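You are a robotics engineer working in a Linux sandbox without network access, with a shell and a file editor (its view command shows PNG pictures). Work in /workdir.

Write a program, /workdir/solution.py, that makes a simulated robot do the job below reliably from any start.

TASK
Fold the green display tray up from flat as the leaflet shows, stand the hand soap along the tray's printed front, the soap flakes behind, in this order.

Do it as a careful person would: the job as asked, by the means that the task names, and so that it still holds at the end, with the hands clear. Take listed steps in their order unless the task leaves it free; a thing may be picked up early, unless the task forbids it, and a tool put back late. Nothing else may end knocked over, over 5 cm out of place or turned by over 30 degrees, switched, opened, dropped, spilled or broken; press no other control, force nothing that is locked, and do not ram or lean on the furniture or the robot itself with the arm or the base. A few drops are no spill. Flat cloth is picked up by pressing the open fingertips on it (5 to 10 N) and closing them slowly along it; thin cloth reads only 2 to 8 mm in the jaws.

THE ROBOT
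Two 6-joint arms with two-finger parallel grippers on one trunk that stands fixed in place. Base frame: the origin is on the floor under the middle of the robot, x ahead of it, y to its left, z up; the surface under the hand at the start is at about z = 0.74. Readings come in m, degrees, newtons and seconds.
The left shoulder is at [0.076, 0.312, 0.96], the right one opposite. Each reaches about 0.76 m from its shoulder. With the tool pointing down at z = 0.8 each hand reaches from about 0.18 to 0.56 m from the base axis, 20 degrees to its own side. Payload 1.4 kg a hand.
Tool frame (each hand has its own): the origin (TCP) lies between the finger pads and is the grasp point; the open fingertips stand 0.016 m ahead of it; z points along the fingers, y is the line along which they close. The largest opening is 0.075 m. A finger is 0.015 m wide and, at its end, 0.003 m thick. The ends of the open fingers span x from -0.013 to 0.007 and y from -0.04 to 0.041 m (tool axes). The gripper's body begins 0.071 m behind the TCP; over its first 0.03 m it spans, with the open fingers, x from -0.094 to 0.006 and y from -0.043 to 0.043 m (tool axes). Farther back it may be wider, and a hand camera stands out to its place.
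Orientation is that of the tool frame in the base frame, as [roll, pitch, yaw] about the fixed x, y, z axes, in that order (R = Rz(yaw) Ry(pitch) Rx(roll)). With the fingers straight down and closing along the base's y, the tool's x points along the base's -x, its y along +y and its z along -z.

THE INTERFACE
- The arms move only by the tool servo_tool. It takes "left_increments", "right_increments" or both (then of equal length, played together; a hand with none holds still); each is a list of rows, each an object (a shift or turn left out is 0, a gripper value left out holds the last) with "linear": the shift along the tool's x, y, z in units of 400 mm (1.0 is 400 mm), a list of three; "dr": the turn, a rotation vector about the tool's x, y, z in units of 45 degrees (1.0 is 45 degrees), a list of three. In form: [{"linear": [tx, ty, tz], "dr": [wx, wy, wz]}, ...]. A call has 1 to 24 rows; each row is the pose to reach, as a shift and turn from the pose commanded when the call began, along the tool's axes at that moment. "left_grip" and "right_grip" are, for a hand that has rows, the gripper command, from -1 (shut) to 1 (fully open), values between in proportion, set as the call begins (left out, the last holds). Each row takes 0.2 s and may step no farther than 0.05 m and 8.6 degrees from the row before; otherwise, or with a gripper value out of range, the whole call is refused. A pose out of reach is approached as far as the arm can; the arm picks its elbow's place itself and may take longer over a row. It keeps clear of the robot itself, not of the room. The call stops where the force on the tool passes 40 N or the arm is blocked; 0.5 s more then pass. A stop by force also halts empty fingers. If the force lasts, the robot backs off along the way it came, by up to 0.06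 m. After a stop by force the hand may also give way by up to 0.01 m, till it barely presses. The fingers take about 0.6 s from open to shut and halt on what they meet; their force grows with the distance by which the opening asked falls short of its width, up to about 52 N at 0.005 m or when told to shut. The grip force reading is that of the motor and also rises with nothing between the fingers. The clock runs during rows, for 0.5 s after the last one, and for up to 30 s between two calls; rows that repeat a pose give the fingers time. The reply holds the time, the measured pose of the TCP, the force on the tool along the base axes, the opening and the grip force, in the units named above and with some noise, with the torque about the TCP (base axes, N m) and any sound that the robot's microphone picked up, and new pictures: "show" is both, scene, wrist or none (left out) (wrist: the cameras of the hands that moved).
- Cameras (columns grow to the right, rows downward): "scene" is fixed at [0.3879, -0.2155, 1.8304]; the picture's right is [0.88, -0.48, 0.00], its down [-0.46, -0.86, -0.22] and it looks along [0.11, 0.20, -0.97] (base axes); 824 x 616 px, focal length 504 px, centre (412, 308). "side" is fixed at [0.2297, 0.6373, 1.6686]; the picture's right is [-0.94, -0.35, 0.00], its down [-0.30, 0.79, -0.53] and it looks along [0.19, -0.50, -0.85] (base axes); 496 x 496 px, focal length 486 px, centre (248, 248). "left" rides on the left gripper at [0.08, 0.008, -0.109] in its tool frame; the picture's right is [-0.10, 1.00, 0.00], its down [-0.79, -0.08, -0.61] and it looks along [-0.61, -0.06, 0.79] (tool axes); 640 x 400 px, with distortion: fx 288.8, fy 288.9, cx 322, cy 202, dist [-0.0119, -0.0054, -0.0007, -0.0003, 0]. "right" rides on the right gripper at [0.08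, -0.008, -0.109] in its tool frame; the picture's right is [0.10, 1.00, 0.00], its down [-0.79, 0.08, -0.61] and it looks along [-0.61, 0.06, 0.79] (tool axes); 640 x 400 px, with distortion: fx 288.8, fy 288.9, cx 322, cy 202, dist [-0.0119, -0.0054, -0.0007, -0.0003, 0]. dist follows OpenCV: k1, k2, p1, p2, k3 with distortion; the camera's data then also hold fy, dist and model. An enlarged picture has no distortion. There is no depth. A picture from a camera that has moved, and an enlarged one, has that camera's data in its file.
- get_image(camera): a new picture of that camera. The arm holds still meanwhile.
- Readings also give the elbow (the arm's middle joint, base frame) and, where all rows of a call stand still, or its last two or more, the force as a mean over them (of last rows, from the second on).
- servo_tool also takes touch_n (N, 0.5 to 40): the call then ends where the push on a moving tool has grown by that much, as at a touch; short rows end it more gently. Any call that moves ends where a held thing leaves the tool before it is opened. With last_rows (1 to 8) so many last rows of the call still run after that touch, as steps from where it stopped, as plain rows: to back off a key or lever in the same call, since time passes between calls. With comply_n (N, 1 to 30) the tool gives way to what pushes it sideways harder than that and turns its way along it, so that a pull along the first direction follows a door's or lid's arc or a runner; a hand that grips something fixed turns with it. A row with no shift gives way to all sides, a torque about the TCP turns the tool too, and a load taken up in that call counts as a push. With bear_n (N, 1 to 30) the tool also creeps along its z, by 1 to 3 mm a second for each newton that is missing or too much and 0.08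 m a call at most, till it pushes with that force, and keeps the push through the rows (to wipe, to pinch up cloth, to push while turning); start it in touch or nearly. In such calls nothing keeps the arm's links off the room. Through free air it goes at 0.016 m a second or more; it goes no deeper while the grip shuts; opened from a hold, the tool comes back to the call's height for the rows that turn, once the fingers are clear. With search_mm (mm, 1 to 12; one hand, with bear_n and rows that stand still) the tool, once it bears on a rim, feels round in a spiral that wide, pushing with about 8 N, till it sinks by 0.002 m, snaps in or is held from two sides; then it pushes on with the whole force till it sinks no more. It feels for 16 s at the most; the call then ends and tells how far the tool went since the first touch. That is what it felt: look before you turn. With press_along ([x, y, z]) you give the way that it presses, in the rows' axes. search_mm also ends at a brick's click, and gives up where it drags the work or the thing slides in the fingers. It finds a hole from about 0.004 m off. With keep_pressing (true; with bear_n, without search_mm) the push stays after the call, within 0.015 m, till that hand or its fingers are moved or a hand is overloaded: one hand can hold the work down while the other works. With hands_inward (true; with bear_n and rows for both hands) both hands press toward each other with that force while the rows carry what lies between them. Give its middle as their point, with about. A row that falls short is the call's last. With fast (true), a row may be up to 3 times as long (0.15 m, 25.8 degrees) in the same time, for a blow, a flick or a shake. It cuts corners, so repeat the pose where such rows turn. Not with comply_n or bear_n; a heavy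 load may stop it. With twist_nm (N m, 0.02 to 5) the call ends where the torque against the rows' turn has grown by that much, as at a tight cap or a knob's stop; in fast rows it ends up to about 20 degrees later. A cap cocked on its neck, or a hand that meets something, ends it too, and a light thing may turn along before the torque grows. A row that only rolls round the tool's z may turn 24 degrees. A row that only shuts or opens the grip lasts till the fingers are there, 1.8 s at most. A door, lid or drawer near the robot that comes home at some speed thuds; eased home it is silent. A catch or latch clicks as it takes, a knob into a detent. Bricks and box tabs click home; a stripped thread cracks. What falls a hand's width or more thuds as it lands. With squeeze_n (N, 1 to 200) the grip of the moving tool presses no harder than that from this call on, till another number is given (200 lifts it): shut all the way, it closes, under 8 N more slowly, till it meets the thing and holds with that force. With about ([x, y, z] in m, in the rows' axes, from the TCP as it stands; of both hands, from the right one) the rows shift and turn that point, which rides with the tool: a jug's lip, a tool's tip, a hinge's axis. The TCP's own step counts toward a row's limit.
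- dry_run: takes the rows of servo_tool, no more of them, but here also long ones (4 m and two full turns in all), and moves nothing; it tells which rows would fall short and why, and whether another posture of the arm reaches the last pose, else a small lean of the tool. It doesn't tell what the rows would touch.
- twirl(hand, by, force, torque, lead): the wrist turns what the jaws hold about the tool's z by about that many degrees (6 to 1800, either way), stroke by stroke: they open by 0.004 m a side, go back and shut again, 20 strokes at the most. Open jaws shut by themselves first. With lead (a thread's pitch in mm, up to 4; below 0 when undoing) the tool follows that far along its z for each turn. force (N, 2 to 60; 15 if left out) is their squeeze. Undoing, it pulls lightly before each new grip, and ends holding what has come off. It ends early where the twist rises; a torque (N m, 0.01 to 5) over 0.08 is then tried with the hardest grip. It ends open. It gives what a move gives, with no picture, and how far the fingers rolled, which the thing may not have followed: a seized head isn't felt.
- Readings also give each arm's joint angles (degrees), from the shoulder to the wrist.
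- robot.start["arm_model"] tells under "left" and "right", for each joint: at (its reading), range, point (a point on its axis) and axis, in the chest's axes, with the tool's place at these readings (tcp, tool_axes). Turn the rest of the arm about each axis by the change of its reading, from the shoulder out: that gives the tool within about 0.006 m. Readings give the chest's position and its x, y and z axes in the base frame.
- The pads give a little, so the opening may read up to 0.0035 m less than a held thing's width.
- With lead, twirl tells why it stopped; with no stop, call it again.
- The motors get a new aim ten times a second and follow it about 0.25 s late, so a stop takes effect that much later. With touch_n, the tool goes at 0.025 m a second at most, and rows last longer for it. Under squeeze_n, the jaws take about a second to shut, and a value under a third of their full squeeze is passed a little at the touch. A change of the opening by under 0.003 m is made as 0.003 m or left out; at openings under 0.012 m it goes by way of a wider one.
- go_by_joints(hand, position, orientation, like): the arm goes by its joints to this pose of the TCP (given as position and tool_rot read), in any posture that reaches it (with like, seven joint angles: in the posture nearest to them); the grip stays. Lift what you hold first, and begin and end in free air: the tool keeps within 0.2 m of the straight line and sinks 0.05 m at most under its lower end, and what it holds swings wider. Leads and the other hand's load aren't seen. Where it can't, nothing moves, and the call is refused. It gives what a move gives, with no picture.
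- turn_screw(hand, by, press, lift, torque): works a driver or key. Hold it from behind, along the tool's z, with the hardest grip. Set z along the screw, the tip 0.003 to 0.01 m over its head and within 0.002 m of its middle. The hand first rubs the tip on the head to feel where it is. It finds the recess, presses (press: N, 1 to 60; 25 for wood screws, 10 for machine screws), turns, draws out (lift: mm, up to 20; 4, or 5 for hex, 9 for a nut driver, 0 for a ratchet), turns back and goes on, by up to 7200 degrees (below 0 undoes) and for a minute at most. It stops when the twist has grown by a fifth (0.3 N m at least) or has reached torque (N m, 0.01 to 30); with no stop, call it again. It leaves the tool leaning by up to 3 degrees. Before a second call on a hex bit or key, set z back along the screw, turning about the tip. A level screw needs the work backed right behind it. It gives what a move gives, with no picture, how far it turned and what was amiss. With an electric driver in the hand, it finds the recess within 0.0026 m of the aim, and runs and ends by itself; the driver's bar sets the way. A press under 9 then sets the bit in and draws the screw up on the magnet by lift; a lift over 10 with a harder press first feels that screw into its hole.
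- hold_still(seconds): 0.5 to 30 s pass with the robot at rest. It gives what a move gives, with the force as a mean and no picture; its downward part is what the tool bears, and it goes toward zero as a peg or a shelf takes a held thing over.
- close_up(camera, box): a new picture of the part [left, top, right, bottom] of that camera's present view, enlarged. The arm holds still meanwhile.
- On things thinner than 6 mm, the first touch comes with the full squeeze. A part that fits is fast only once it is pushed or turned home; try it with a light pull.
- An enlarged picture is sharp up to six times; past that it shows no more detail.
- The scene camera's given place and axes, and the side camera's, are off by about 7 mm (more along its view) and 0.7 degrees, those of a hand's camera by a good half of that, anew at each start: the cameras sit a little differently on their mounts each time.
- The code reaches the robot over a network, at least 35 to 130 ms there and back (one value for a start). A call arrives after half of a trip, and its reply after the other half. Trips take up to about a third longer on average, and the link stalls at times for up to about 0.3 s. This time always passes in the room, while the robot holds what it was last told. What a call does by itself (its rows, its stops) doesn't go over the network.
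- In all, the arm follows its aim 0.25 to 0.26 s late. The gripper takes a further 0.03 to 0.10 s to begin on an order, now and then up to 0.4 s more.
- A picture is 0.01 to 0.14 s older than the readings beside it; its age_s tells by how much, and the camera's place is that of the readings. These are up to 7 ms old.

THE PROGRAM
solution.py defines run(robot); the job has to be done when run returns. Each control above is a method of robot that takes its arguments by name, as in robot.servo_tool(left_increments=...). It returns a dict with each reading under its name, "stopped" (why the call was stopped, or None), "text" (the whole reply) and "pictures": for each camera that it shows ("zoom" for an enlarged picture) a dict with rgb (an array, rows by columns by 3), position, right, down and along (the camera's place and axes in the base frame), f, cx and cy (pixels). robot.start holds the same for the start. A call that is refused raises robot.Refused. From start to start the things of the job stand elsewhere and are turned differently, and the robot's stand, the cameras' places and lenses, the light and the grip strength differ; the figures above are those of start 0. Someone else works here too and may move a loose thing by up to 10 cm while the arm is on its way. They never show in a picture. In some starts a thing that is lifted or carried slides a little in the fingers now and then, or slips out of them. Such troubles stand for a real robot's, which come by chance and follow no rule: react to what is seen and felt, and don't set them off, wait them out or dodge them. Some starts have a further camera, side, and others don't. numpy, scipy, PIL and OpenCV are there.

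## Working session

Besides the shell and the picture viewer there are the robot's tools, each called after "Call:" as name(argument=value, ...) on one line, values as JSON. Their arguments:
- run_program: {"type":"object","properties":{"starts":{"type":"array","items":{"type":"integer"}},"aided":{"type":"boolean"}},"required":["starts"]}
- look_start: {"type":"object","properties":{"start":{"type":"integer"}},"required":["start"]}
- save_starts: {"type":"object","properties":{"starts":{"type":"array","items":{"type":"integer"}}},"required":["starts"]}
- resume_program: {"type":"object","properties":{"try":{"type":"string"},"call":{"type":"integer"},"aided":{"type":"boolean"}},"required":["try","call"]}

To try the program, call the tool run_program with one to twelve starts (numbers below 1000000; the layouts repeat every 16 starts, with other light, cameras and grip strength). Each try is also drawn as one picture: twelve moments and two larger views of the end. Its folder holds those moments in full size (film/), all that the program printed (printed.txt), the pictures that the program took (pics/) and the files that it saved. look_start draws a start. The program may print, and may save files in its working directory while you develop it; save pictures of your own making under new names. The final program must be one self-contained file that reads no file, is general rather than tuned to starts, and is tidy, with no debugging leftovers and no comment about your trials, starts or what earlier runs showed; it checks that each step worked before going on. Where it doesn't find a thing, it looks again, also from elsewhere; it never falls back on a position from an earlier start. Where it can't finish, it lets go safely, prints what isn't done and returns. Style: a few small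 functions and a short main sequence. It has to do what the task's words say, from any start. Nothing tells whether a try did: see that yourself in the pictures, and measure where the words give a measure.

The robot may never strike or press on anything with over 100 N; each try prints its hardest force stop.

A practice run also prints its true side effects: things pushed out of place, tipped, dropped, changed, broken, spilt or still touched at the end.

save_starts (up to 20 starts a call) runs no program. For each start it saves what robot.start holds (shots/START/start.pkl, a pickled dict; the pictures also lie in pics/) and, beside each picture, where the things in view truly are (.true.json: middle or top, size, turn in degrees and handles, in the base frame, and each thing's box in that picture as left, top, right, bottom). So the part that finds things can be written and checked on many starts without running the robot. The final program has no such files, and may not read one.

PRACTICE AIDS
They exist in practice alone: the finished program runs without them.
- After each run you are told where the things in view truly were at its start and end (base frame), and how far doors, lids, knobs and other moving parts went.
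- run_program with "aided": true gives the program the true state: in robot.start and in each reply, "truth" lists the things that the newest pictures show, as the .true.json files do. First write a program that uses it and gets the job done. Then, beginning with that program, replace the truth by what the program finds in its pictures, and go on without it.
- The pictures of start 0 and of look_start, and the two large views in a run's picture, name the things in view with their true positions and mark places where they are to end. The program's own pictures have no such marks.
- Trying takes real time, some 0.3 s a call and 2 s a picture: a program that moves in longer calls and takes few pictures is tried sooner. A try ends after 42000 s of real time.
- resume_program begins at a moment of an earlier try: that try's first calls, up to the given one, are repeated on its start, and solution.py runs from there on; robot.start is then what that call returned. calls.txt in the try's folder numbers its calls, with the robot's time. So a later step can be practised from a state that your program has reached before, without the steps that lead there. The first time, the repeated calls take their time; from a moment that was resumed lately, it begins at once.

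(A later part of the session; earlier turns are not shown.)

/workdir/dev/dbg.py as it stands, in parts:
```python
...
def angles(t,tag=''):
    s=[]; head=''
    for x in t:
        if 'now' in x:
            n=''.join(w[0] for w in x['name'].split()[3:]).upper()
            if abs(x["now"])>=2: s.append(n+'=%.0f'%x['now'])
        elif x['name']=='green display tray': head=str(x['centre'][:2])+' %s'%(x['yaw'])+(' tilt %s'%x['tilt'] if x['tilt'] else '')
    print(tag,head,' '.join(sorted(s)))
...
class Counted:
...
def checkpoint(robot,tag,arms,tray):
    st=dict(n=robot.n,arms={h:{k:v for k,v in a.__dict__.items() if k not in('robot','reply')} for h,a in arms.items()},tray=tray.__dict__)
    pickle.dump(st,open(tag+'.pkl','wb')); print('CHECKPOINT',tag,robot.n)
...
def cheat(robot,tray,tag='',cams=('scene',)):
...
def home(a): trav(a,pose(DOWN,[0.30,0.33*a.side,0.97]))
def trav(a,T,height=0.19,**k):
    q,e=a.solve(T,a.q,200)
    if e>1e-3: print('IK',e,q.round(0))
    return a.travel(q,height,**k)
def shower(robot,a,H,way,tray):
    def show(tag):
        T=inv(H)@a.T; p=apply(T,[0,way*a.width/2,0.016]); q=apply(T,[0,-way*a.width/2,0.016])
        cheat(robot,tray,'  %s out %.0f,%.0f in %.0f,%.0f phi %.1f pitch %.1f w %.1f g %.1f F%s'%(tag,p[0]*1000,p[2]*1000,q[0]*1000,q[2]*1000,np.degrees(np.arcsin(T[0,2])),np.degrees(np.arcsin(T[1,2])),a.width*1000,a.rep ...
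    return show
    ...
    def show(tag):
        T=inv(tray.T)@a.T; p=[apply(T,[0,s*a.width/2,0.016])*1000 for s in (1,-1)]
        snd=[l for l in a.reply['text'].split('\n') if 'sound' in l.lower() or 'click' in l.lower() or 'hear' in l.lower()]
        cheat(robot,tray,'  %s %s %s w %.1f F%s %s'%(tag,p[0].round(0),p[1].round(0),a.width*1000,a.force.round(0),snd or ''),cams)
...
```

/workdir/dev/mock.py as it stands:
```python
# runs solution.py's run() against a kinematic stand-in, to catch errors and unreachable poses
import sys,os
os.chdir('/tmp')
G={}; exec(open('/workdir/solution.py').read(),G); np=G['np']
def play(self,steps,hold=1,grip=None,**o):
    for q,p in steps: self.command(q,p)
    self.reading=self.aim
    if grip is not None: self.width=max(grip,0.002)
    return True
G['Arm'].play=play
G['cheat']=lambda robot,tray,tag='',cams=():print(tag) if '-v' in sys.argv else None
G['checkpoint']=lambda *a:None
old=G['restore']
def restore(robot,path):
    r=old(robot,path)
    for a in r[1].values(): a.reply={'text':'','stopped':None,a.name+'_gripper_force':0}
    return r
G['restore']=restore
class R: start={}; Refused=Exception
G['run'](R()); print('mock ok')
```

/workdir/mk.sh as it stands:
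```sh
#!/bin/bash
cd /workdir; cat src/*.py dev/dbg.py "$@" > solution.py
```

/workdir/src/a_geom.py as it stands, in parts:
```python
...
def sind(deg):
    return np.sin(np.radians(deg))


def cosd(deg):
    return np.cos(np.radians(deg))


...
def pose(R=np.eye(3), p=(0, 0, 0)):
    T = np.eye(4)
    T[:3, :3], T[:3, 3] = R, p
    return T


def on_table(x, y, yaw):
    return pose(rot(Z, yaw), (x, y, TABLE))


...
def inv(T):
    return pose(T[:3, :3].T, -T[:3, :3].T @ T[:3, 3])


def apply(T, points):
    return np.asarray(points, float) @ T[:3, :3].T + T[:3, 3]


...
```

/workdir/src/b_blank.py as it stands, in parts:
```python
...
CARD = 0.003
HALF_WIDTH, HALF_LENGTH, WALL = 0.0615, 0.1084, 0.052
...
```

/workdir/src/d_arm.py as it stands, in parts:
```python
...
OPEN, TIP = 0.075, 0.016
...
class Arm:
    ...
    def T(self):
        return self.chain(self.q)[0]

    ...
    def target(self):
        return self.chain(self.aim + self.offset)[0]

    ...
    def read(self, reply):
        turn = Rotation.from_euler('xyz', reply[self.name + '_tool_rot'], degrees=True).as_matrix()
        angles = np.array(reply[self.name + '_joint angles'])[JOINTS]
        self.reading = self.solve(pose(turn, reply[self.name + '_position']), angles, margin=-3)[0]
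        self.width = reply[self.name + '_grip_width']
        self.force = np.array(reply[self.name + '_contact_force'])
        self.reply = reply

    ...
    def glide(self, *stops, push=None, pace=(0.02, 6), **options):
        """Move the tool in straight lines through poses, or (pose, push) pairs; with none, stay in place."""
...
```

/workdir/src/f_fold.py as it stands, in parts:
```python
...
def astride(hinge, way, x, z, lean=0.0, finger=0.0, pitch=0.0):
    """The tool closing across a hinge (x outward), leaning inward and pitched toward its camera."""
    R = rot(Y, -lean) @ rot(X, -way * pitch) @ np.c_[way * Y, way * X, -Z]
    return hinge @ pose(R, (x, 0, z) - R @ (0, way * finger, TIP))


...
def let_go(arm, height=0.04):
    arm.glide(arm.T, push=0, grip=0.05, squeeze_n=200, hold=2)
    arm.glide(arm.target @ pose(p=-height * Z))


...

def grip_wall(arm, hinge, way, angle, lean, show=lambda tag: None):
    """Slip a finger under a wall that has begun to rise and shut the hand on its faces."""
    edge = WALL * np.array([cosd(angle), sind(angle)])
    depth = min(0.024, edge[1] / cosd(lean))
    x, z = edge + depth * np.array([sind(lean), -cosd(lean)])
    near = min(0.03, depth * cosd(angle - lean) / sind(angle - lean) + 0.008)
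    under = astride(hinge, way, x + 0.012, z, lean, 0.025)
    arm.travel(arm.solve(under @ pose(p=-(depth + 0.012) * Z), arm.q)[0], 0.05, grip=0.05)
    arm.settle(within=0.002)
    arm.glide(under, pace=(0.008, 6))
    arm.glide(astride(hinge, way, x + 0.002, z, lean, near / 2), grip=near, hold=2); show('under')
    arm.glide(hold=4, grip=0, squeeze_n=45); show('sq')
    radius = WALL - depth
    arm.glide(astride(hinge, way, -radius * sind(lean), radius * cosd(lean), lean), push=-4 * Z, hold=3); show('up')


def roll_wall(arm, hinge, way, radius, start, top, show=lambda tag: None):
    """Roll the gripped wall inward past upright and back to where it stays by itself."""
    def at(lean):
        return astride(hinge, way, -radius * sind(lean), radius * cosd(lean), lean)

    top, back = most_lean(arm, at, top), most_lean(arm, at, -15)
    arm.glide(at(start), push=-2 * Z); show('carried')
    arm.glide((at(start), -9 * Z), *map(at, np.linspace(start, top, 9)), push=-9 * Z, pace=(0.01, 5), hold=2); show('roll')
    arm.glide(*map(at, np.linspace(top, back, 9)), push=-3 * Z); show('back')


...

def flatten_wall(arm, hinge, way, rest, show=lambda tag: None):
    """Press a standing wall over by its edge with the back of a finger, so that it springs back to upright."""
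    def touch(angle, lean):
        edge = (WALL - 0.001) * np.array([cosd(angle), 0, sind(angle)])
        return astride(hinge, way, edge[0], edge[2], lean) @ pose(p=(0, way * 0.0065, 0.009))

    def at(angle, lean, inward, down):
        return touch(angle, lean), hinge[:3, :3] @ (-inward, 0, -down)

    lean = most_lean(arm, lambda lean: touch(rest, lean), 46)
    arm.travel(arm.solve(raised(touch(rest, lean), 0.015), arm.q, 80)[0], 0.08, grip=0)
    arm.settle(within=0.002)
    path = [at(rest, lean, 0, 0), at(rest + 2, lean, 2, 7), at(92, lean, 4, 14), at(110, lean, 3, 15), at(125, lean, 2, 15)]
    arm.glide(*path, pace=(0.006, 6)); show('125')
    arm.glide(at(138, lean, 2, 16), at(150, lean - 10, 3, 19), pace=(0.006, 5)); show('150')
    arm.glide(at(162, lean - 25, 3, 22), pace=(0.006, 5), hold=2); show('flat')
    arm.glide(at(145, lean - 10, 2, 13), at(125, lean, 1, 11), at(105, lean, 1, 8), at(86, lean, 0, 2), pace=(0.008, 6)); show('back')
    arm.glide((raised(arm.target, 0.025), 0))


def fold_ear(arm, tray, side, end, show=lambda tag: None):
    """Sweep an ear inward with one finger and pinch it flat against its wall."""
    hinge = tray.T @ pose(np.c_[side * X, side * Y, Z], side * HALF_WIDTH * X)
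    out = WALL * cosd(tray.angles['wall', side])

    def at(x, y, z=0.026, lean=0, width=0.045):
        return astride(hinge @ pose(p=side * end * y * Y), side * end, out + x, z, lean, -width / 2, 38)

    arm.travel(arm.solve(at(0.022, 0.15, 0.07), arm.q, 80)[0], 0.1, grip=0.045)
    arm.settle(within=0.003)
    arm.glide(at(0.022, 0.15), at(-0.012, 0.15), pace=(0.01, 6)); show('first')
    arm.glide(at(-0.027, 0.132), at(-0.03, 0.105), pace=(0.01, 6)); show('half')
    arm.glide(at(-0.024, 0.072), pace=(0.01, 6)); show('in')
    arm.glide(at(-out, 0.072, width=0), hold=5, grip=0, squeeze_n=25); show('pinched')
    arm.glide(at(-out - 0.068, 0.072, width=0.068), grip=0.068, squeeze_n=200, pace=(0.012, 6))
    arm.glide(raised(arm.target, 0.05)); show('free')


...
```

View /workdir/v/a.png

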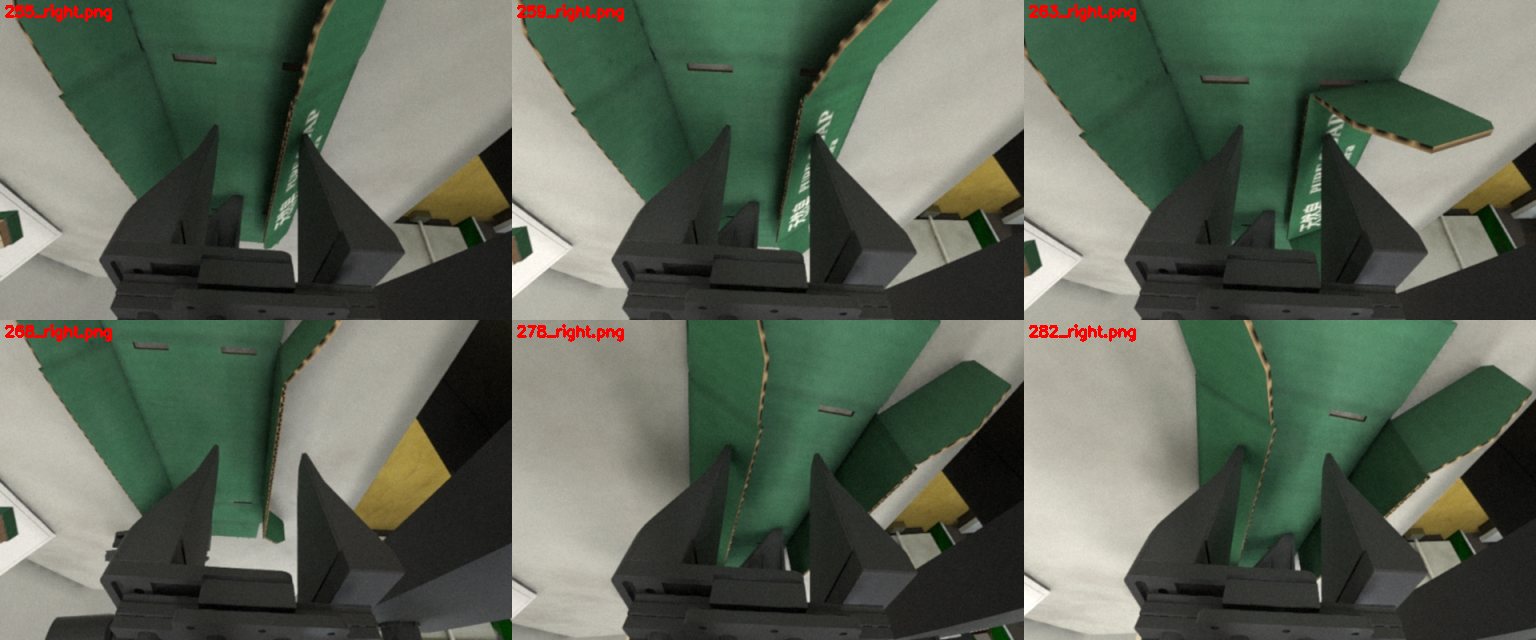

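```bash
cd /workdir && python3 - <<'E'
s=open('src/f_fold.py').read()
a=s.index('def flatten_wall'); b=s.index('def fold_ear')
s=s[:a]+'''def press_wall(arm, hinge, way, radius, lean, show=lambda tag: None):
    """From a rolled wall in the jaws, go on with the outer fingertip till the wall is nearly flat, and come back."""
    def at(angle, lean, width, force, slope):
        x, z = radius * np.array([cosd(angle), sind(angle)]) + CARD / 2 * np.array([sind(angle), -cosd(angle) - 1])
        return (astride(hinge, way, x, z, lean, width / 2),
                hinge[:3, :3] @ (-cosd(slope), 0, -sind(slope)) * force * 0.034 / radius)

    start = 90 + lean
    arm.glide(at(start, lean, 0.003, 15, 72), pace=(0.006, 5)); show('loaded')
    arm.glide(at(start + 2, lean - 4, 0.016, 18, 68), grip=0.016, squeeze_n=200, hold=2); show('open')
    arm.glide(at(148, 33, 0.016, 21, 70), pace=(0.004, 4)); show('148')
    arm.glide(at(157, 25, 0.016, 23, 75), pace=(0.004, 4), hold=2); show('157')
    arm.glide(at(148, 33, 0.016, 18, 72), at(start, lean, 0.016, 14, 68), pace=(0.004, 5)); show('up')
    arm.glide(at(start, lean, 0.003, 10, 80), grip=0, squeeze_n=45, hold=5); show('shut')


'''+s[b:]
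s=s.replace("def grip_wall(arm, hinge, way, angle, lean, show=lambda tag: None):","def grip_wall(arm, hinge, way, angle, lean, show=lambda tag: None, depth=0.018):").replace("depth = min(0.024, edge[1]","depth = min(depth, edge[1]")
s=s.replace("def roll_wall(arm, hinge, way, radius, start, top, show=lambda tag: None):","def roll_wall(arm, hinge, way, radius, start, top, show=lambda tag: None, then=None):")
s=s.replace("hold=2); show('roll')\n","hold=2); show('roll')\n    then and then(top)\n")
open('src/f_fold.py','w').write(s)
E
cat > dev/x13.py <<'E'
def run(robot):
    robot,arms,tray=restore(robot,'039_start9/walls')
    a=arms['right']; c=a.side
    for k,s in enumerate((-1,-1,1)):
        way=c*s; name=('wall',s)
        def hinge(T=None,u=0.06): return (tray.T if T is None else T)@pose(np.c_[s*X,s*Y,Z],(s*HALF_WIDTH,u*c,CARD))
        H=hinge(); show=shower(robot,a,H,way,tray); th=tray.angles[name]
        if k==0: trav(a,astride(H,way,0.02,0.12,-15))
        grip_wall(a,H,way,th,-15)
        r=apply(inv(H)@a.T,TIP*Z)[2]/cosd(15); print('r',r)
        H=hinge(on_table(0.37,0.0,-28)); show=shower(robot,a,H,way,tray)
        roll_wall(a,H,way,r,-15,48,lambda t: t=='carried' or show(t),(lambda top:(robot.hold_still(seconds=12),show('dwelt'))) if k==0 else lambda top:press_wall(a,H,way,r,top,show)); let_go(a)
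        cheat(robot,tray,'rest',('scene',a.name))
    home(a); cheat(robot,tray,'',('scene','side')); checkpoint(robot,'upright',arms,tray)
E
./mk.sh dev/x13.py; sed -i 's/class R: start={}; Refused=Exception/class R:\n    start={}; Refused=Exception\n    def hold_still(s,**k): pass/' dev/mock.py; python3 dev/mock.py
```

```text
r 0.034000596950700485
r 0.03400059695056926
r 0.033999969468928234
mock ok
```

Call:
resume_program(try="039_start9", call=143, aided=true)

```text
start 9: the program ran to its end; ended at 329 s after 76 calls; force stops 0; side effects: none; picture: runs/048_start9/film.png
truly, at the start (base frame, m): green display tray middle [0.363, 0.035, 0.741], turned -83.0 degrees; hand soap box middle [0.301, 0.449, 0.78], turned 45.0 degrees; hand soap box middle [0.436, 0.372, 0.78], turned 161.0 degrees; hand soap box middle [0.543, 0.295, 0.78], turned -22.0 degrees; soap flakes box middle [0.421, -0.271, 0.802], turned 110.0 degrees; soap flakes box middle [0.526, -0.168, 0.802], turned -174.0 degrees; green display tray right inner wall middle [0.386, -0.158, 0.741], turned to 0.0 degrees (shut 90.0, open 0.0); green display tray left inner wall middle [0.341, 0.227, 0.741], turned to 0.0 degrees (shut 90.0, open 0.0); green display tray right wall top middle [0.383, -0.129, 0.741], turned to 0.0 degrees (shut 90.0, open 0.0); green display tray right front ear middle [0.293, -0.107, 0.741], turned to 0.0 degrees (shut 90.0, open 0.0); green display tray left wall top middle [0.344, 0.198, 0.741], turned to 0.0 degrees (shut 90.0, open 0.0); green display tray right outer wall middle [0.379, -0.1, 0.741], turned to 0.0 degrees (shut 90.0, open 0.0); green display tray left outer wall middle [0.348, 0.169, 0.741], turned to 0.0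 degrees (shut 90.0, open 0.0)
truly, at the end (base frame, m): green display tray middle [0.374, -0.003, 0.741], turned -119.0 degrees; hand soap box middle [0.301, 0.449, 0.78], turned 45.0 degrees; hand soap box middle [0.436, 0.372, 0.78], turned 161.0 degrees; hand soap box middle [0.543, 0.295, 0.78], turned -22.0 degrees; soap flakes box middle [0.421, -0.271, 0.802], turned 110.0 degrees; soap flakes box middle [0.526, -0.17, 0.802], turned -173.0 degrees; green display tray left front ear middle [0.373, 0.148, 0.764], turned to -11.1 degrees (shut 90.0, open 0.0); green display tray right inner wall middle [0.28, -0.174, 0.742], turned to 0.0 degrees (shut 90.0, open 0.0); green display tray right back ear middle [0.375, -0.154, 0.765], turned to -12.5 degrees (shut 90.0, open 0.0); green display tray right wall top middle [0.295, -0.148, 0.742], turned to 0.0 degrees (shut 90.0, open 0.0); green display tray left inner wall middle [0.468, 0.167, 0.742], turned to 0.0 degrees (shut 90.0, open 0.0); green display tray right outer wall middle [0.309, -0.122, 0.742], turned to 0.2 degrees (shut 90.0, open 0.0); green display tray left wall top middle [0.454, 0.141, 0.742], turned to 0.0 degrees (shut 90.0, open 0.0); green display tray left outer wall middle [0.439, 0.115, 0.742], turned to 0.0 degrees (shut 90.0, open 0.0); green display tray right front ear middle [0.246, -0.083, 0.764], turned to -11.1 degrees (shut 90.0, open 0.0); green display tray front wall middle [0.313, 0.03, 0.767], turned to 72.1 degrees (shut 90.0, open 0.0)
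truly, parts that move: green display tray right inner wall turns from 90 (shut) to 0 (open) degrees: 0 at the start, 0 to 0 on the way, 0 at the end; green display tray left inner wall turns from 90 (shut) to 0 (open) degrees: 0 at the start, 0 to 0 on the way, 0 at the end; green display tray right wall top turns from 90 (shut) to 0 (open) degrees: 0 at the start, 0 to 0 on the way, 0 at the end; green display tray right front ear turns from 90 (shut) to 0 (open) degrees: 0 at the start, -27.8 to 0 on the way, -11.1 at the end; green display tray left wall top turns from 90 (shut) to 0 (open) degrees: 0 at the start, 0 to 0 on the way, 0 at the end; green display tray right outer wall turns from 90 (shut) to 0 (open) degrees: 0 at the start, 0 to 0.2 on the way, 0.2 at the end; green display tray left outer wall turns from 90 (shut) to 0 (open) degrees: 0 at the start, 0 to 0 on the way, 0 at the end; green display tray left front ear turns from 90 (shut) to 0 (open) degrees: -1.2 at the start, -27.8 to -1.2 on the way, -11.1 at the end
n 11,35 phi -14.2 pitch 0.2 w 1.9 g 50.6 F[-1. -0.  7.] [0.369, -0.004] -118.0 BW=73 FW=76
rest [0.369, -0.004] -118.0 BW=73 FW=76
r 0.03561845702824739
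  roll out -33,19 in -34,18 phi 46.6 pitch 0.6 w 1.9 g 50.1 F[-7. -5. 10.] [0.377, -0.008] -119.0 BW=73 FW=137 LFE=-3 RFE=-3
  loaded out -37,17 in -38,15 phi 46.8 pitch 0.4 w 2.2 g 49.7 F[-12.  -4.  16.] [0.377, -0.008] -119.0 BW=73 FW=138 LFE=-4 RFE=-4
  open out -37,14 in -50,2 phi 42.5 pitch 0.2 w 17.3 g 6.2 F[ 4.  4. 13.] [0.377, -0.008] -119.0 BW=73 FW=142 LFE=-10 RFE=-10
  148 out -39,13 in -54,3 phi 32.0 pitch 0.1 w 17.3 g 7.3 F[ 3.  5. 17.] [0.377, -0.008] -119.0 BW=73 FW=145 LFE=-18 RFE=-18
  157 out -40,11 in -56,4 phi 24.3 pitch -0.1 w 17.3 g 6.3 F[ 2.  4. 21.] [0.377, -0.008] -119.0 BW=73 FW=148 LFE=-25 RFE=-25
  up out -38,11 in -50,-1 phi 45.0 pitch 0.7 w 17.0 g 5.1 F[-10.  -2.  13.] [0.377, -0.008] -119.0 BW=73 FW=148 LFE=-28 RFE=-28
  shut out -33,17 in -34,15 phi 47.2 pitch 0.1 w 2.2 g 50.0 F[7. 1. 8.] [0.378, -0.01] -120.0 BW=73 FW=139 LFE=-12 RFE=-12
  back out 13,32 in 11,33 phi -14.0 pitch 0.3 w 2.2 g 50.0 F[1. 1. 5.] [0.37, -0.005] -119.0 BW=73 FW=76 LFE=-11 RFE=-11
rest [0.37, -0.005] -119.0 BW=73 FW=76 LFE=-11 RFE=-11
r 0.03459052764452899
  roll out -30,24 in -31,22 phi 47.7 pitch 0.1 w 1.9 g 50.3 F[-3. -0. 14.] [0.372, -0.005] -118.0 BW=138 FW=76 LBE=-4 LFE=-11 RBE=-4 RFE=-11
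  loaded out -34,21 in -35,20 phi 48.2 pitch 0.4 w 2.2 g 49.6 F[ 1.  0. 18.] [0.372, -0.005] -118.0 BW=139 FW=76 LBE=-6 LFE=-11 RBE=-6 RFE=-11
  open out -33,18 in -46,6 phi 43.9 pitch 0.5 w 17.6 g 7.0 F[ 4. -1. 12.] [0.372, -0.005] -118.0 BW=143 FW=76 LBE=-11 LFE=-11 RBE=-11 RFE=-11
  148 out -35,16 in -49,6 phi 33.9 pitch -0.0 w 17.6 g 7.1 F[ 5.  1. 16.] [0.371, -0.005] -118.0 BW=146 FW=76 LBE=-19 LFE=-11 RBE=-19 RFE=-11
  157 out -35,14 in -51,6 phi 26.4 pitch -0.1 w 17.3 g 6.5 F[ 2.  0. 20.] [0.371, -0.005] -118.0 BW=149 FW=76 LBE=-27 LFE=-11 RBE=-27 RFE=-11
  up out -36,15 in -47,2 phi 45.6 pitch 0.3 w 17.0 g 5.7 F[ 2. -1. 16.] [0.371, -0.005] -118.0 BW=149 FW=72 LBE=-31 LFE=-11 RBE=-31 RFE=-11
  shut out -29,21 in -31,19 phi 49.3 pitch -0.0 w 2.2 g 50.3 F[1. 4. 6.] [0.371, -0.005] -118.0 BW=141 FW=72 LBE=-15 LFE=-11 RBE=-15 RFE=-11
  back out 13,32 in 12,32 phi -13.7 pitch -0.7 w 1.9 g 49.9 F[-8. -3.  3.] [0.375, -0.004] -119.0 BW=76 FW=72 LBE=-12 RBE=-12 RFE=-11
rest [0.374, -0.003] -119.0 BW=76 FW=72 LBE=-12 RBE=-12 RFE=-11
 [0.374, -0.003] -119.0 FW=72 LFE=-11 RBE=-12 RFE=-11
CHECKPOINT upright 219
```

```bash
cd /workdir && head -8 runs/048_start9/printed.txt; grep -n "BW=\|FW=" runs/04[1-4]_start9/printed.txt | cut -c1-190 | head -60
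```

```text
r 0.03546790249602995
  roll out -38,20 in -40,18 phi 45.3 pitch 0.7 w 1.9 g 50.3 F[-4. -4. 13.] [0.382, -0.011] -119.0 BW=73 FW=136
  dwelt out -38,20 in -40,18 phi 45.3 pitch 0.7 w 1.9 g 50.3 F[-4. -4. 13.] [0.382, -0.011] -119.0 BW=73 FW=136 LFE=-2 RFE=-2
  back out 13,35 in 11,35 phi -14.2 pitch 0.2 w 1.9 g 50.6 F[-1. -0.  7.] [0.369, -0.004] -118.0 BW=73 FW=76
rest [0.369, -0.004] -118.0 BW=73 FW=76
r 0.03561845702824739
  roll out -33,19 in -34,18 phi 46.6 pitch 0.6 w 1.9 g 50.1 F[-7. -5. 10.] [0.377, -0.008] -119.0 BW=73 FW=137 LFE=-3 RFE=-3
  loaded out -37,17 in -38,15 phi 46.8 pitch 0.4 w 2.2 g 49.7 F[-12.  -4.  16.] [0.377, -0.008] -119.0 BW=73 FW=138 LFE=-4 RFE=-4
runs/042_start9/printed.txt:1:  half [-65. 157.  36.] [-110.  155.   37.] w 44.8 F[-3. 12.  4.]  [0.372, -0.002] -93.0 BW=74 FW=82 LFE=16 RBE=-1 RFE=-1
runs/042_start9/printed.txt:2:  in [-39. 109.  46.] [-84. 108.  43.] w 45.1 F[1. 4. 4.]  [0.372, -0.002] -92.0 BW=74 FW=78 LFE=129 RBE=-1 RFE=-1
runs/042_start9/printed.txt:3:  pinched [-58.  87.  34.] [-65.  87.  34.] w 7.4 F[-3.  1.  5.]  [0.372, -0.002] -93.0 BW=74 FW=85 LFE=172 RBE=-1 RFE=-1
runs/042_start9/printed.txt:4:  free [-50. 138.  87.] [-95. 138.  86.] w 44.8 F[-0. -1. -3.]  [0.372, -0.002] -93.0 BW=74 FW=67 LFE=87 RBE=-1 RFE=-1
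runs/042_start9/printed.txt:5:  half [ 95. 127.  35.] [ 51. 127.  36.] w 44.8 F[-7.  6.  2.]  [0.372, -0.002] -93.0 BW=77 FW=67 LBE=90 RBE=-1 RFE=-1
runs/042_start9/printed.txt:6:  in [96. 90. 32.] [51. 90. 32.] w 44.8 F[-9.  7.  2.]  [0.372, -0.002] -93.0 BW=71 FW=67 LBE=146 LFE=87 RBE=-1 RFE=-1
runs/042_start9/printed.txt:7:  pinched [72. 88. 24.] [61. 88. 24.] w 10.2 F[ 4. -2.  0.]  [0.372, -0.002] -92.0 BW=78 FW=67 LBE=172 LFE=87 RBE=-1 RFE=-1
runs/042_start9/printed.txt:8:  free [ 98. 132.  83.] [ 53. 133.  84.] w 45.1 F[ 1. -1. -2.]  [0.372, -0.002] -92.0 BW=67 FW=67 LBE=89 RBE=-1 RFE=-1
runs/042_start9/printed.txt:9:  half [-116. -155.   36.] [ -71. -156.   34.] w 45.1 F[ -5. -11.   5.]  [0.372, -0.002] -92.0 BW=67 FW=79 LBE=89 LFE=87 RFE=13
runs/042_start9/printed.txt:10:  in [-125. -151.   39.] [ -80. -154.   36.] w 45.1 F[ -4. -15.   4.]  [0.372, -0.002] -93.0 BW=67 FW=69 LBE=89 LFE=87 RFE=10
runs/042_start9/printed.txt:11:  pinched [ -87. -124.   33.] [ -87. -124.   33.] w 0.0 F[-4. -7.  4.]  [0.372, -0.001] -93.0 BW=67 FW=70 LBE=89 LFE=87 RFE=1
runs/042_start9/printed.txt:12:  free [ -99. -137.   88.] [ -54. -136.   88.] w 44.8 F[ 0.  0. -3.]  [0.373, 0.0] -92.0 BW=67 FW=73 LBE=89 LFE=87 RFE=0
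runs/042_start9/printed.txt:13:  half [  47. -151.   39.] [  92. -151.   37.] w 45.1 F[-8. -9.  5.]  [0.373, 0.0] -92.0 BW=79 FW=73 LBE=89 LFE=87 RBE=30
runs/042_start9/printed.txt:14:  in [  25. -116.   44.] [  70. -117.   39.] w 45.4 F[-9. -8.  7.]  [0.373, 0.0] -92.0 BW=79 FW=73 LBE=89 LFE=87 RBE=83 RFE=0
runs/042_start9/printed.txt:15:  pinched [  50. -115.   42.] [  65. -116.   41.] w 15.4 F[ 6. -0.  2.]  [0.373, 0.001] -93.0 BW=83 FW=73 LBE=89 LFE=87 RBE=91 RFE=0
runs/042_start9/printed.txt:16:  free [  60. -134.   88.] [ 105. -134.   88.] w 45.1 F[-0.  0. -3.]  [0.373, 0.001] -93.0 BW=84 FW=73 LBE=89 LFE=87 RBE=68
runs/042_start9/printed.txt:17: [0.373, 0.001] -93.0 FW=73 LBE=89 LFE=87 RBE=68 RFE=0
runs/043_start9/printed.txt:1:  first [-70. 150.  26.] [-115.  150.   27.] w 44.8 F[-6. -1.  3.]  [0.372, -0.002] -93.0 BW=74 FW=78 LFE=12 RBE=-1 RFE=-1
runs/043_start9/printed.txt:2:  half [-42. 107.  30.] [-87. 107.  29.] w 44.8 F[-2.  4.  3.]  [0.372, -0.002] -93.0 BW=74 FW=74 LFE=92 RBE=-1 RFE=-1
runs/043_start9/printed.txt:3:  in [-49.  75.  27.] [-94.  75.  27.] w 44.8 F[-4.  3.  2.]  [0.372, -0.002] -93.0 BW=74 FW=68 LFE=145 RBE=-1 RFE=-1
runs/043_start9/printed.txt:4:  pinched [-58.  72.  30.] [-65.  72.  30.] w 7.0 F[-1.  2.  2.]  [0.372, -0.002] -93.0 BW=74 FW=89 LFE=172 RBE=-1 RFE=-1
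runs/043_start9/printed.txt:5:  free [-50. 129.  82.] [-94. 129.  81.] w 44.8 F[-1. -1. -2.]  [0.372, -0.002] -93.0 BW=74 FW=68 LFE=91 RBE=-1 RFE=-1
runs/043_start9/printed.txt:6:  first [123. 152.  36.] [ 78. 152.  34.] w 44.8 F[ 7. -0.  2.]  [0.372, -0.002] -93.0 BW=74 FW=68 RBE=-1 RFE=-1
runs/043_start9/printed.txt:7:  half [ 92. 111.  26.] [ 47. 111.  26.] w 44.8 F[6. 1. 0.]  [0.372, -0.002] -93.0 BW=79 FW=68 LBE=88 LFE=91 RFE=-1
runs/043_start9/printed.txt:8:  in [95. 78. 23.] [50. 78. 24.] w 44.8 F[-6.  4.  3.]  [0.372, -0.002] -93.0 BW=68 FW=68 LBE=148 LFE=91 RBE=-1 RFE=-1
runs/043_start9/printed.txt:9:  pinched [72. 76. 21.] [61. 76. 21.] w 11.2 F[ 6. -1.  1.]  [0.372, -0.002] -93.0 BW=79 FW=68 LBE=172 LFE=91 RBE=-1 RFE=-1
runs/043_start9/printed.txt:10:  free [ 95. 131.  79.] [ 50. 131.  79.] w 44.8 F[-0. -1. -2.]  [0.372, -0.002] -93.0 BW=66 FW=68 LBE=88 RBE=-1 RFE=-1
runs/043_start9/printed.txt:11:  first [-120. -151.   27.] [ -75. -151.   26.] w 45.1 F[-6.  1.  3.]  [0.372, -0.002] -93.0 BW=66 FW=71 LBE=88 LFE=91 RFE=7
runs/043_start9/printed.txt:12:  half [ -93. -108.   25.] [ -48. -108.   26.] w 45.1 F[-4. -3.  2.]  [0.372, -0.002] -93.0 BW=66 FW=77 LBE=88 LFE=91 RFE=94
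runs/043_start9/printed.txt:13:  in [-100.  -76.   26.] [-54. -77.  26.] w 45.4 F[-3. -5.  2.]  [0.372, -0.002] -93.0 BW=66 FW=66 LBE=88 LFE=91 RFE=150
runs/043_start9/printed.txt:14:  pinched [-68. -70.  31.] [-59. -70.  31.] w 9.0 F[-2. -2.  2.]  [0.372, -0.002] -93.0 BW=66 FW=87 LBE=88 LFE=91 RFE=172
runs/043_start9/printed.txt:15:  free [ -99. -128.   86.] [ -53. -128.   87.] w 45.4 F[-2.  1. -3.]  [0.372, -0.002] -93.0 BW=66 FW=65 LBE=88 LFE=91 RFE=90
runs/043_start9/printed.txt:16:  first [  81. -151.   32.] [ 126. -151.   33.] w 45.1 F[ 7. -2. -2.]  [0.372, -0.002] -93.0 BW=68 FW=65 LBE=88 LFE=91 RBE=5
runs/043_start9/printed.txt:17:  half [  63. -112.   29.] [ 108. -113.   30.] w 45.1 F[-5. -3.  5.]  [0.372, -0.002] -93.0 BW=76 FW=65 LBE=88 LFE=91 RBE=80 RFE=90
runs/043_start9/printed.txt:18:  in [ 55. -79.  22.] [101. -80.  21.] w 45.4 F[-7. -2.  2.]  [0.372, -0.002] -93.0 BW=66 FW=65 LBE=88 LFE=91 RBE=151 RFE=90
runs/043_start9/printed.txt:19:  pinched [ 66. -77.  28.] [ 77. -77.  28.] w 10.9 F[ 6. -1.  0.]  [0.372, -0.002] -92.0 BW=76 FW=65 LBE=88 LFE=91 RBE=172 RFE=90
runs/043_start9/printed.txt:20:  free [  54. -130.   85.] [  98. -131.   85.] w 44.5 F[ 0.  1. -4.]  [0.372, -0.002] -92.0 BW=68 FW=65 LBE=88 LFE=91 RBE=89 RFE=90
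runs/043_start9/printed.txt:21: [0.372, -0.002] -92.0 FW=65 LBE=88 LFE=91 RBE=89 RFE=90
runs/044_start9/printed.txt:1:  sq [  -6. -153.   -2.] [  -6. -219.   -4.] w 66.6 F[-2. -3. 18.]  [0.372, -0.002] -92.0 BW=68 FW=65 LBE=88 LFE=91 RBE=89 RFE=90
runs/044_start9/printed.txt:2:  top [  -7. -153.   -1.] [  -6. -214.   16.] w 63.0 F[-4. -4. 18.]  [0.372, -0.002] -92.0 BW=68 FW=65 LBE=88 LFE=91 RBE=89 RFE=90 RIW=11 RWT=11
runs/044_start9/printed.txt:3:  rest [   0. -150.   18.] [  -0. -225.   16.] w 74.9 F[-0.  1. -2.]  [0.372, -0.002] -92.0 BW=68 FW=65 LBE=88 LFE=91 RBE=89 RFE=90
runs/044_start9/printed.txt:4:  sq [  -6. -152.   -2.] [  -5. -223.   -4.] w 71.0 F[-4. -2. 19.]  [0.372, -0.002] -92.0 BW=68 FW=65 LBE=88 LFE=91 RBE=89 RFE=90
runs/044_start9/printed.txt:5:  top [  -1. -148.   -1.] [  -2. -185.   13.] w 40.0 F[-4. -2. 16.]  [0.372, -0.002] -92.0 BW=66 FW=65 LBE=88 LFE=91 RBE=92 RFE=90
runs/044_start9/printed.txt:6:  rest [  -0. -149.   18.] [  -0. -224.   15.] w 74.9 F[ 1.  2. -2.]  [0.372, -0.002] -92.0 BW=66 FW=65 LBE=88 LFE=91 RBE=89 RFE=90
runs/044_start9/printed.txt:8:  under [ -12. -201.    4.] [ -12. -201.    4.] w 0.0 F[ 4. -3. -4.]  [0.372, -0.002] -92.0 BW=66 FW=65 LBE=88 LFE=91 RBE=89 RFE=90
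runs/044_start9/printed.txt:9:  up [ -13. -114.   88.] [ -13. -114.   88.] w 0.0 F[ 0. -1. -4.]  [0.372, -0.002] -92.0 BW=66 FW=65 LBE=88 LFE=91 RBE=89 RFE=90
runs/044_start9/printed.txt:10:  over [-13. -78.  59.] [ -12. -120.   43.] w 45.1 F[-6. -4.  2.]  [0.372, -0.002] -92.0 BW=66 FW=65 LBE=88 LFE=91 RBE=89 RFE=90
runs/044_start9/printed.txt:11:  down [-14. -78.  36.] [ -14. -122.   28.] w 45.1 F[-6. -3.  1.]  [0.372, -0.002] -92.0 BW=66 FW=65 LBE=88 LFE=91 RBE=89 RFE=90
runs/044_start9/printed.txt:12:  lower [-16. -89.  18.] [ -16. -123.   19.] w 34.2 F[-7. -3.  0.]  [0.372, -0.002] -92.0 BW=66 FW=65 LBE=88 LFE=91 RBE=89 RFE=90
runs/044_start9/printed.txt:13:  low [-12. -93.  12.] [ -12. -115.   13.] w 22.1 F[1. 0. 3.]  [0.372, -0.002] -92.0 BW=66 FW=65 LBE=88 LFE=91 RBE=89 RFE=90
runs/044_start9/printed.txt:14:  pinched [ -10. -104.   14.] [ -10. -106.   14.] w 1.9 F[7. 3. 0.]  [0.372, -0.002] -92.0 BW=66 FW=65 LBE=88 LFE=91 RBE=89 RFE=89
runs/044_start9/printed.txt:15:  open [-10. -90.  16.] [ -10. -120.   16.] w 30.1 F[ 6.  4. -3.]  [0.372, -0.002] -92.0 BW=66 FW=65 LBE=88 LFE=91 RBE=89 RFE=89
runs/044_start9/printed.txt:16:  free [-12. -92.  89.] [ -11. -122.   89.] w 30.1 F[-1.  1. -3.]  [0.372, -0.002] -92.0 BW=66 FW=65 LBE=88 LFE=91 RBE=89 RFE=89
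runs/044_start9/printed.txt:17: [0.372, -0.002] -92.0 BW=66 FW=65 LBE=88 LFE=91 RBE=89 RFE=89
```

```bash
cd /workdir && cat > dev/x14.py <<'E'
def run(robot):
    robot,arms,tray=restore(robot,'039_start9/walls')
    a=arms['right']; c=a.side
    for k,(s,top) in enumerate(((-1,3),(1,3),(1,25),(1,48),(1,48),(-1,48))):
        way=c*s; name=('wall',s)
        H=tray.T@pose(np.c_[s*X,s*Y,Z],(s*HALF_WIDTH,0.06*c,CARD)); show=shower(robot,a,H,way,tray); th=tray.angles[name]
        if k==0: trav(a,astride(H,way,0.02,0.12,-15))
        l=th-90
        grip_wall(a,H,way,th,l)
        at=lambda lean: astride(H,way,-0.034*sind(lean),0.034*cosd(lean),lean)
        a.glide(*map(at,np.linspace(l,top,9)),push=-9*Z,pace=(0.01,5),hold=2); show('roll')
        a.glide(*map(at,np.linspace(top,3,9)),push=-3*Z); show('back')
        a.glide(a.T,push=0,grip=0.05,squeeze_n=200,hold=2); show('open')
        a.glide(a.target@pose(p=-0.04*Z)); robot.hold_still(seconds=3)
        cheat(robot,tray,'rest',('scene','side',a.name))
E
./mk.sh dev/x14.py; python3 dev/mock.py
```

```text
mock ok
```

Call:
resume_program(try="039_start9", call=143, aided=true)

```text
start 9: the program ran to its end; ended at 360 s after 101 calls; force stops 0; side effects: none; picture: runs/049_start9/film.png
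truly, at the start (base frame, m): green display tray middle [0.363, 0.035, 0.741], turned -83.0 degrees; hand soap box middle [0.301, 0.449, 0.78], turned 45.0 degrees; hand soap box middle [0.436, 0.372, 0.78], turned 161.0 degrees; hand soap box middle [0.543, 0.295, 0.78], turned -22.0 degrees; soap flakes box middle [0.421, -0.271, 0.802], turned 110.0 degrees; soap flakes box middle [0.526, -0.168, 0.802], turned -174.0 degrees; green display tray right inner wall middle [0.386, -0.158, 0.741], turned to 0.0 degrees (shut 90.0, open 0.0); green display tray left inner wall middle [0.341, 0.227, 0.741], turned to 0.0 degrees (shut 90.0, open 0.0); green display tray right wall top middle [0.383, -0.129, 0.741], turned to 0.0 degrees (shut 90.0, open 0.0); green display tray right front ear middle [0.293, -0.107, 0.741], turned to 0.0 degrees (shut 90.0, open 0.0); green display tray left wall top middle [0.344, 0.198, 0.741], turned to 0.0 degrees (shut 90.0, open 0.0); green display tray right outer wall middle [0.379, -0.1, 0.741], turned to 0.0 degrees (shut 90.0, open 0.0); green display tray left outer wall middle [0.348, 0.169, 0.741], turned to 0.0 degrees (shut 90.0, open 0.0)
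truly, at the end (base frame, m): green display tray middle [0.397, -0.032, 0.741], turned -123.0 degrees; hand soap box middle [0.301, 0.449, 0.78], turned 45.0 degrees; hand soap box middle [0.436, 0.372, 0.78], turned 161.0 degrees; hand soap box middle [0.543, 0.295, 0.78], turned -22.0 degrees; soap flakes box middle [0.421, -0.271, 0.802], turned 110.0 degrees; soap flakes box middle [0.526, -0.17, 0.802], turned -173.0 degrees; green display tray front wall middle [0.34, 0.005, 0.767], turned to 76.2 degrees (shut 90.0, open 0.0); green display tray right front ear middle [0.268, -0.106, 0.766], turned to -1.2 degrees (shut 90.0, open 0.0); green display tray right outer wall middle [0.323, -0.145, 0.742], turned to 0.4 degrees (shut 90.0, open 0.0); green display tray back wall middle [0.453, -0.069, 0.768], turned to 78.3 degrees (shut 90.0, open 0.0); green display tray right wall top middle [0.307, -0.17, 0.742], turned to 0.0 degrees (shut 90.0, open 0.0); green display tray right back ear middle [0.381, -0.18, 0.766], turned to -1.1 degrees (shut 90.0, open 0.0); green display tray right inner wall middle [0.291, -0.195, 0.742], turned to 0.0 degrees (shut 90.0, open 0.0); green display tray left front ear middle [0.412, 0.115, 0.766], turned to -1.2 degrees (shut 90.0, open 0.0); green display tray left outer wall middle [0.471, 0.081, 0.742], turned to 0.0 degrees (shut 90.0, open 0.0); green display tray left back ear middle [0.525, 0.041, 0.766], turned to -1.1 degrees (shut 90.0, open 0.0)
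truly, parts that move: green display tray right inner wall turns from 90 (shut) to 0 (open) degrees: 0 at the start, 0 to 0 on the way, 0 at the end; green display tray left inner wall turns from 90 (shut) to 0 (open) degrees: 0 at the start, 0 to 0 on the way, 0 at the end; green display tray right wall top turns from 90 (shut) to 0 (open) degrees: 0 at the start, 0 to 0 on the way, 0 at the end; green display tray right front ear turns from 90 (shut) to 0 (open) degrees: 0 at the start, -2.5 to 0 on the way, -1.2 at the end; green display tray left wall top turns from 90 (shut) to 0 (open) degrees: 0 at the start, 0 to 0 on the way, 0 at the end; green display tray right outer wall turns from 90 (shut) to 0 (open) degrees: 0 at the start, 0 to 0.6 on the way, 0.4 at the end; green display tray left outer wall turns from 90 (shut) to 0 (open) degrees: 0 at the start, 0 to 0.1 on the way, 0 at the end; green display tray left front ear turns from 90 (shut) to 0 (open) degrees: -1.2 at the start, -2.5 to -1.1 on the way, -1.2 at the end
  roll out -9,35 in -11,35 phi 0.7 pitch 0.7 w 1.9 g 49.9 F[-3. -4. 11.] [0.388, -0.013] -119.0 BW=73 FW=91
  back out -9,36 in -11,36 phi 1.0 pitch 0.6 w 1.9 g 49.4 F[-5. -4.  6.] [0.388, -0.013] -119.0 BW=73 FW=91
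  open out 13,33 in -36,32 phi 0.8 pitch 1.5 w 49.6 g 0.0 F[ 1.  1. -2.] [0.388, -0.013] -119.0 BW=73 FW=73
rest [0.388, -0.013] -119.0 BW=73 FW=73
  roll out -4,36 in -6,35 phi 2.7 pitch 0.1 w 1.9 g 50.2 F[6. 6. 8.] [0.384, -0.012] -120.0 BW=92 FW=72
  back out -4,37 in -6,37 phi 2.8 pitch 0.1 w 1.9 g 50.2 F[6. 4. 3.] [0.384, -0.012] -120.0 BW=92 FW=72
  open out 17,38 in -32,36 phi 2.7 pitch 0.1 w 49.6 g 0.1 F[ 2.  2. -3.] [0.384, -0.012] -120.0 BW=74 FW=72
rest [0.384, -0.012] -120.0 BW=74 FW=72
  roll out -22,34 in -24,33 phi 23.6 pitch 0.2 w 1.9 g 50.3 F[ 1.  5. 10.] [0.377, -0.011] -119.0 BW=113 FW=72
  back out -1,36 in -3,36 phi 3.5 pitch -0.2 w 1.9 g 50.1 F[-7. -4.  6.] [0.384, -0.015] -121.0 BW=93 FW=72
  open out 22,35 in -28,32 phi 3.5 pitch -0.9 w 49.6 g 0.0 F[ 0. -0. -3.] [0.384, -0.015] -121.0 BW=74 FW=72
rest [0.384, -0.015] -121.0 BW=74 FW=72
  roll out -30,24 in -31,22 phi 47.7 pitch 0.5 w 1.9 g 50.0 F[-1.  3. 14.] [0.387, -0.017] -120.0 BW=138 FW=72 LBE=-4 RBE=-4
  back out 6,37 in 4,37 phi 4.7 pitch -0.1 w 1.9 g 50.3 F[-5. -4.  6.] [0.392, -0.022] -121.0 BW=94 FW=72
  open out 31,35 in -19,31 phi 4.7 pitch -0.9 w 50.6 g 0.1 F[-4. -3. -0.] [0.392, -0.022] -122.0 BW=77 FW=72
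rest [0.392, -0.022] -122.0 BW=77 FW=72
  roll out -31,23 in -32,21 phi 47.9 pitch 0.5 w 1.9 g 50.6 F[-2.  3. 13.] [0.393, -0.023] -121.0 BW=138 FW=72 LBE=-4 RBE=-4
  back out 6,36 in 4,35 phi 4.7 pitch -0.1 w 1.9 g 49.9 F[-5. -3.  5.] [0.399, -0.028] -122.0 BW=94 FW=72
  open out 32,38 in -19,33 phi 5.1 pitch -0.1 w 50.6 g 0.0 F[ 6.  4. -2.] [0.398, -0.028] -122.0 BW=79 FW=72
rest [0.398, -0.028] -122.0 BW=79 FW=72
  roll out -33,17 in -35,15 phi 45.9 pitch 1.6 w 2.2 g 50.6 F[-7. -3. 12.] [0.406, -0.035] -123.0 BW=78 FW=137 LFE=-2 RFE=-2
  back out 1,33 in -1,33 phi 3.4 pitch 1.0 w 2.2 g 49.9 F[5. 5. 1.] [0.397, -0.032] -123.0 BW=78 FW=94
  open out 26,33 in -23,30 phi 3.6 pitch 1.6 w 49.6 g 0.0 F[ 3.  3. -2.] [0.397, -0.032] -123.0 BW=78 FW=76
rest [0.397, -0.032] -123.0 BW=78 FW=76
```

```bash
cd /workdir && cat > dev/x15.py <<'E'
def run(robot):
    robot,arms,tray=restore(robot,'039_start9/walls')
    a=arms['right']; c=a.side
    for k,(s,dwell,cycles) in enumerate(((1,10,0),(1,30,0),(-1,0,4),(-1,0,4))):
        way=c*s; name=('wall',s); top=50
        H=tray.T@pose(np.c_[s*X,s*Y,Z],(s*HALF_WIDTH,0.06*c,CARD)); show=shower(robot,a,H,way,tray); th=tray.angles[name]
        if k==0: trav(a,astride(H,way,0.02,0.12,-15))
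        l=th-90
        grip_wall(a,H,way,th,l)
        H=on_table(0.372,0,-28)@pose(np.c_[s*X,s*Y,Z],(s*HALF_WIDTH,0.06*c,CARD))
        at=lambda lean: astride(H,way,-0.034*sind(lean),0.034*cosd(lean),lean)
        a.glide(at(l),push=-2*Z)
        a.glide(*map(at,np.linspace(l,top,9)),push=-9*Z,pace=(0.01,7),hold=1)
        if dwell: robot.hold_still(seconds=dwell)
        for _ in range(cycles): a.glide(*map(at,np.r_[np.linspace(top,3,7),np.linspace(3,top,7),top]),pace=(0.01,8))
        show('roll')
        a.glide(*map(at,np.linspace(top,3,9)),push=-3*Z)
        let_go(a)
        cheat(robot,tray,'rest t=%.0f'%a.reply['time_s'],('scene','side',a.name))
E
./mk.sh dev/x15.py; sed -i "s/a.reply={'text':''/a.reply={'time_s':0,'text':''/" dev/mock.py; python3 dev/mock.py
```

```text
mock ok
```

Call:
resume_program(try="039_start9", call=143, aided=true)

```text
start 9: the program ran to its end; ended at 380 s after 69 calls; force stops 0; side effects: none; picture: runs/050_start9/film.png
truly, at the start (base frame, m): green display tray middle [0.363, 0.035, 0.741], turned -83.0 degrees; hand soap box middle [0.301, 0.449, 0.78], turned 45.0 degrees; hand soap box middle [0.436, 0.372, 0.78], turned 161.0 degrees; hand soap box middle [0.543, 0.295, 0.78], turned -22.0 degrees; soap flakes box middle [0.421, -0.271, 0.802], turned 110.0 degrees; soap flakes box middle [0.526, -0.168, 0.802], turned -174.0 degrees; green display tray right inner wall middle [0.386, -0.158, 0.741], turned to 0.0 degrees (shut 90.0, open 0.0); green display tray left inner wall middle [0.341, 0.227, 0.741], turned to 0.0 degrees (shut 90.0, open 0.0); green display tray right wall top middle [0.383, -0.129, 0.741], turned to 0.0 degrees (shut 90.0, open 0.0); green display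 tray right front ear middle [0.293, -0.107, 0.741], turned to 0.0 degrees (shut 90.0, open 0.0); green display tray left wall top middle [0.344, 0.198, 0.741], turned to 0.0 degrees (shut 90.0, open 0.0); green display tray right outer wall middle [0.379, -0.1, 0.741], turned to 0.0 degrees (shut 90.0, open 0.0); green display tray left outer wall middle [0.348, 0.169, 0.741], turned to 0.0 degrees (shut 90.0, open 0.0)
truly, at the end (base frame, m): green display tray middle [0.367, -0.006, 0.741], turned -119.0 degrees; hand soap box middle [0.301, 0.449, 0.78], turned 45.0 degrees; hand soap box middle [0.436, 0.372, 0.78], turned 161.0 degrees; hand soap box middle [0.543, 0.295, 0.78], turned -22.0 degrees; soap flakes box middle [0.421, -0.271, 0.802], turned 110.0 degrees; soap flakes box middle [0.526, -0.17, 0.802], turned -173.0 degrees; green display tray front wall middle [0.31, 0.026, 0.768], turned to 82.6 degrees (shut 90.0, open 0.0); green display tray right front ear middle [0.245, -0.089, 0.766], turned to -1.1 degrees (shut 90.0, open 0.0); green display tray right outer wall middle [0.3, -0.124, 0.742], turned to 0.3 degrees (shut 90.0, open 0.0); green display tray back wall middle [0.424, -0.038, 0.768], turned to 80.7 degrees (shut 90.0, open 0.0); green display tray right wall top middle [0.286, -0.15, 0.742], turned to 0.0 degrees (shut 90.0, open 0.0); green display tray right back ear middle [0.359, -0.153, 0.766], turned to -1.0 degrees (shut 90.0, open 0.0); green display tray right inner wall middle [0.271, -0.175, 0.742], turned to -0.0 degrees (shut 90.0, open 0.0); green display tray left front ear middle [0.374, 0.141, 0.766], turned to -1.1 degrees (shut 90.0, open 0.0); green display tray left outer wall middle [0.433, 0.112, 0.742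], turned to 0.0 degrees (shut 90.0, open 0.0); green display tray left back ear middle [0.489, 0.077, 0.766], turned to -1.0 degrees (shut 90.0, open 0.0)
truly, parts that move: green display tray right inner wall turns from 90 (shut) to 0 (open) degrees: 0 at the start, 0 to 0 on the way, -0 at the end; green display tray left inner wall turns from 90 (shut) to 0 (open) degrees: 0 at the start, 0 to 0 on the way, 0 at the end; green display tray right wall top turns from 90 (shut) to 0 (open) degrees: 0 at the start, 0 to 0 on the way, 0 at the end; green display tray right front ear turns from 90 (shut) to 0 (open) degrees: 0 at the start, -5.6 to 0 on the way, -1.1 at the end; green display tray left wall top turns from 90 (shut) to 0 (open) degrees: 0 at the start, 0 to 0 on the way, 0 at the end; green display tray right outer wall turns from 90 (shut) to 0 (open) degrees: 0 at the start, 0 to 0.8 on the way, 0.3 at the end; green display tray left outer wall turns from 90 (shut) to 0 (open) degrees: 0 at the start, 0 to 0 on the way, 0 at the end; green display tray left front ear turns from 90 (shut) to 0 (open) degrees: -1.2 at the start, -5.5 to -1 on the way, -1.1 at the end
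  roll out -41,24 in -42,22 phi 49.2 pitch 1.1 w 1.9 g 49.8 F[-3.  2. 16.] [0.373, -0.003] -117.0 BW=140 FW=72 LBE=-8 RBE=-8
rest t=254 [0.383, -0.009] -119.0 BW=83 FW=72
  roll out -42,22 in -43,20 phi 49.6 pitch 0.8 w 1.9 g 50.3 F[-1.  1. 14.] [0.375, -0.006] -118.0 BW=141 FW=72 LBE=-9 RBE=-9
rest t=305 [0.379, -0.006] -119.0 BW=84 FW=72
  roll out -18,18 in -19,17 phi 49.2 pitch 2.3 w 1.9 g 50.6 F[-9. -3. 12.] [0.37, -0.005] -121.0 BW=82 FW=140 LFE=-6 RFE=-6
rest t=342 [0.365, -0.007] -120.0 BW=81 FW=82
  roll out -32,17 in -33,15 phi 49.0 pitch 2.2 w 2.2 g 50.5 F[-7. -2. 11.] [0.375, -0.002] -121.0 BW=81 FW=139 LFE=-5 RFE=-5
rest t=379 [0.367, -0.006] -119.0 BW=81 FW=83
```

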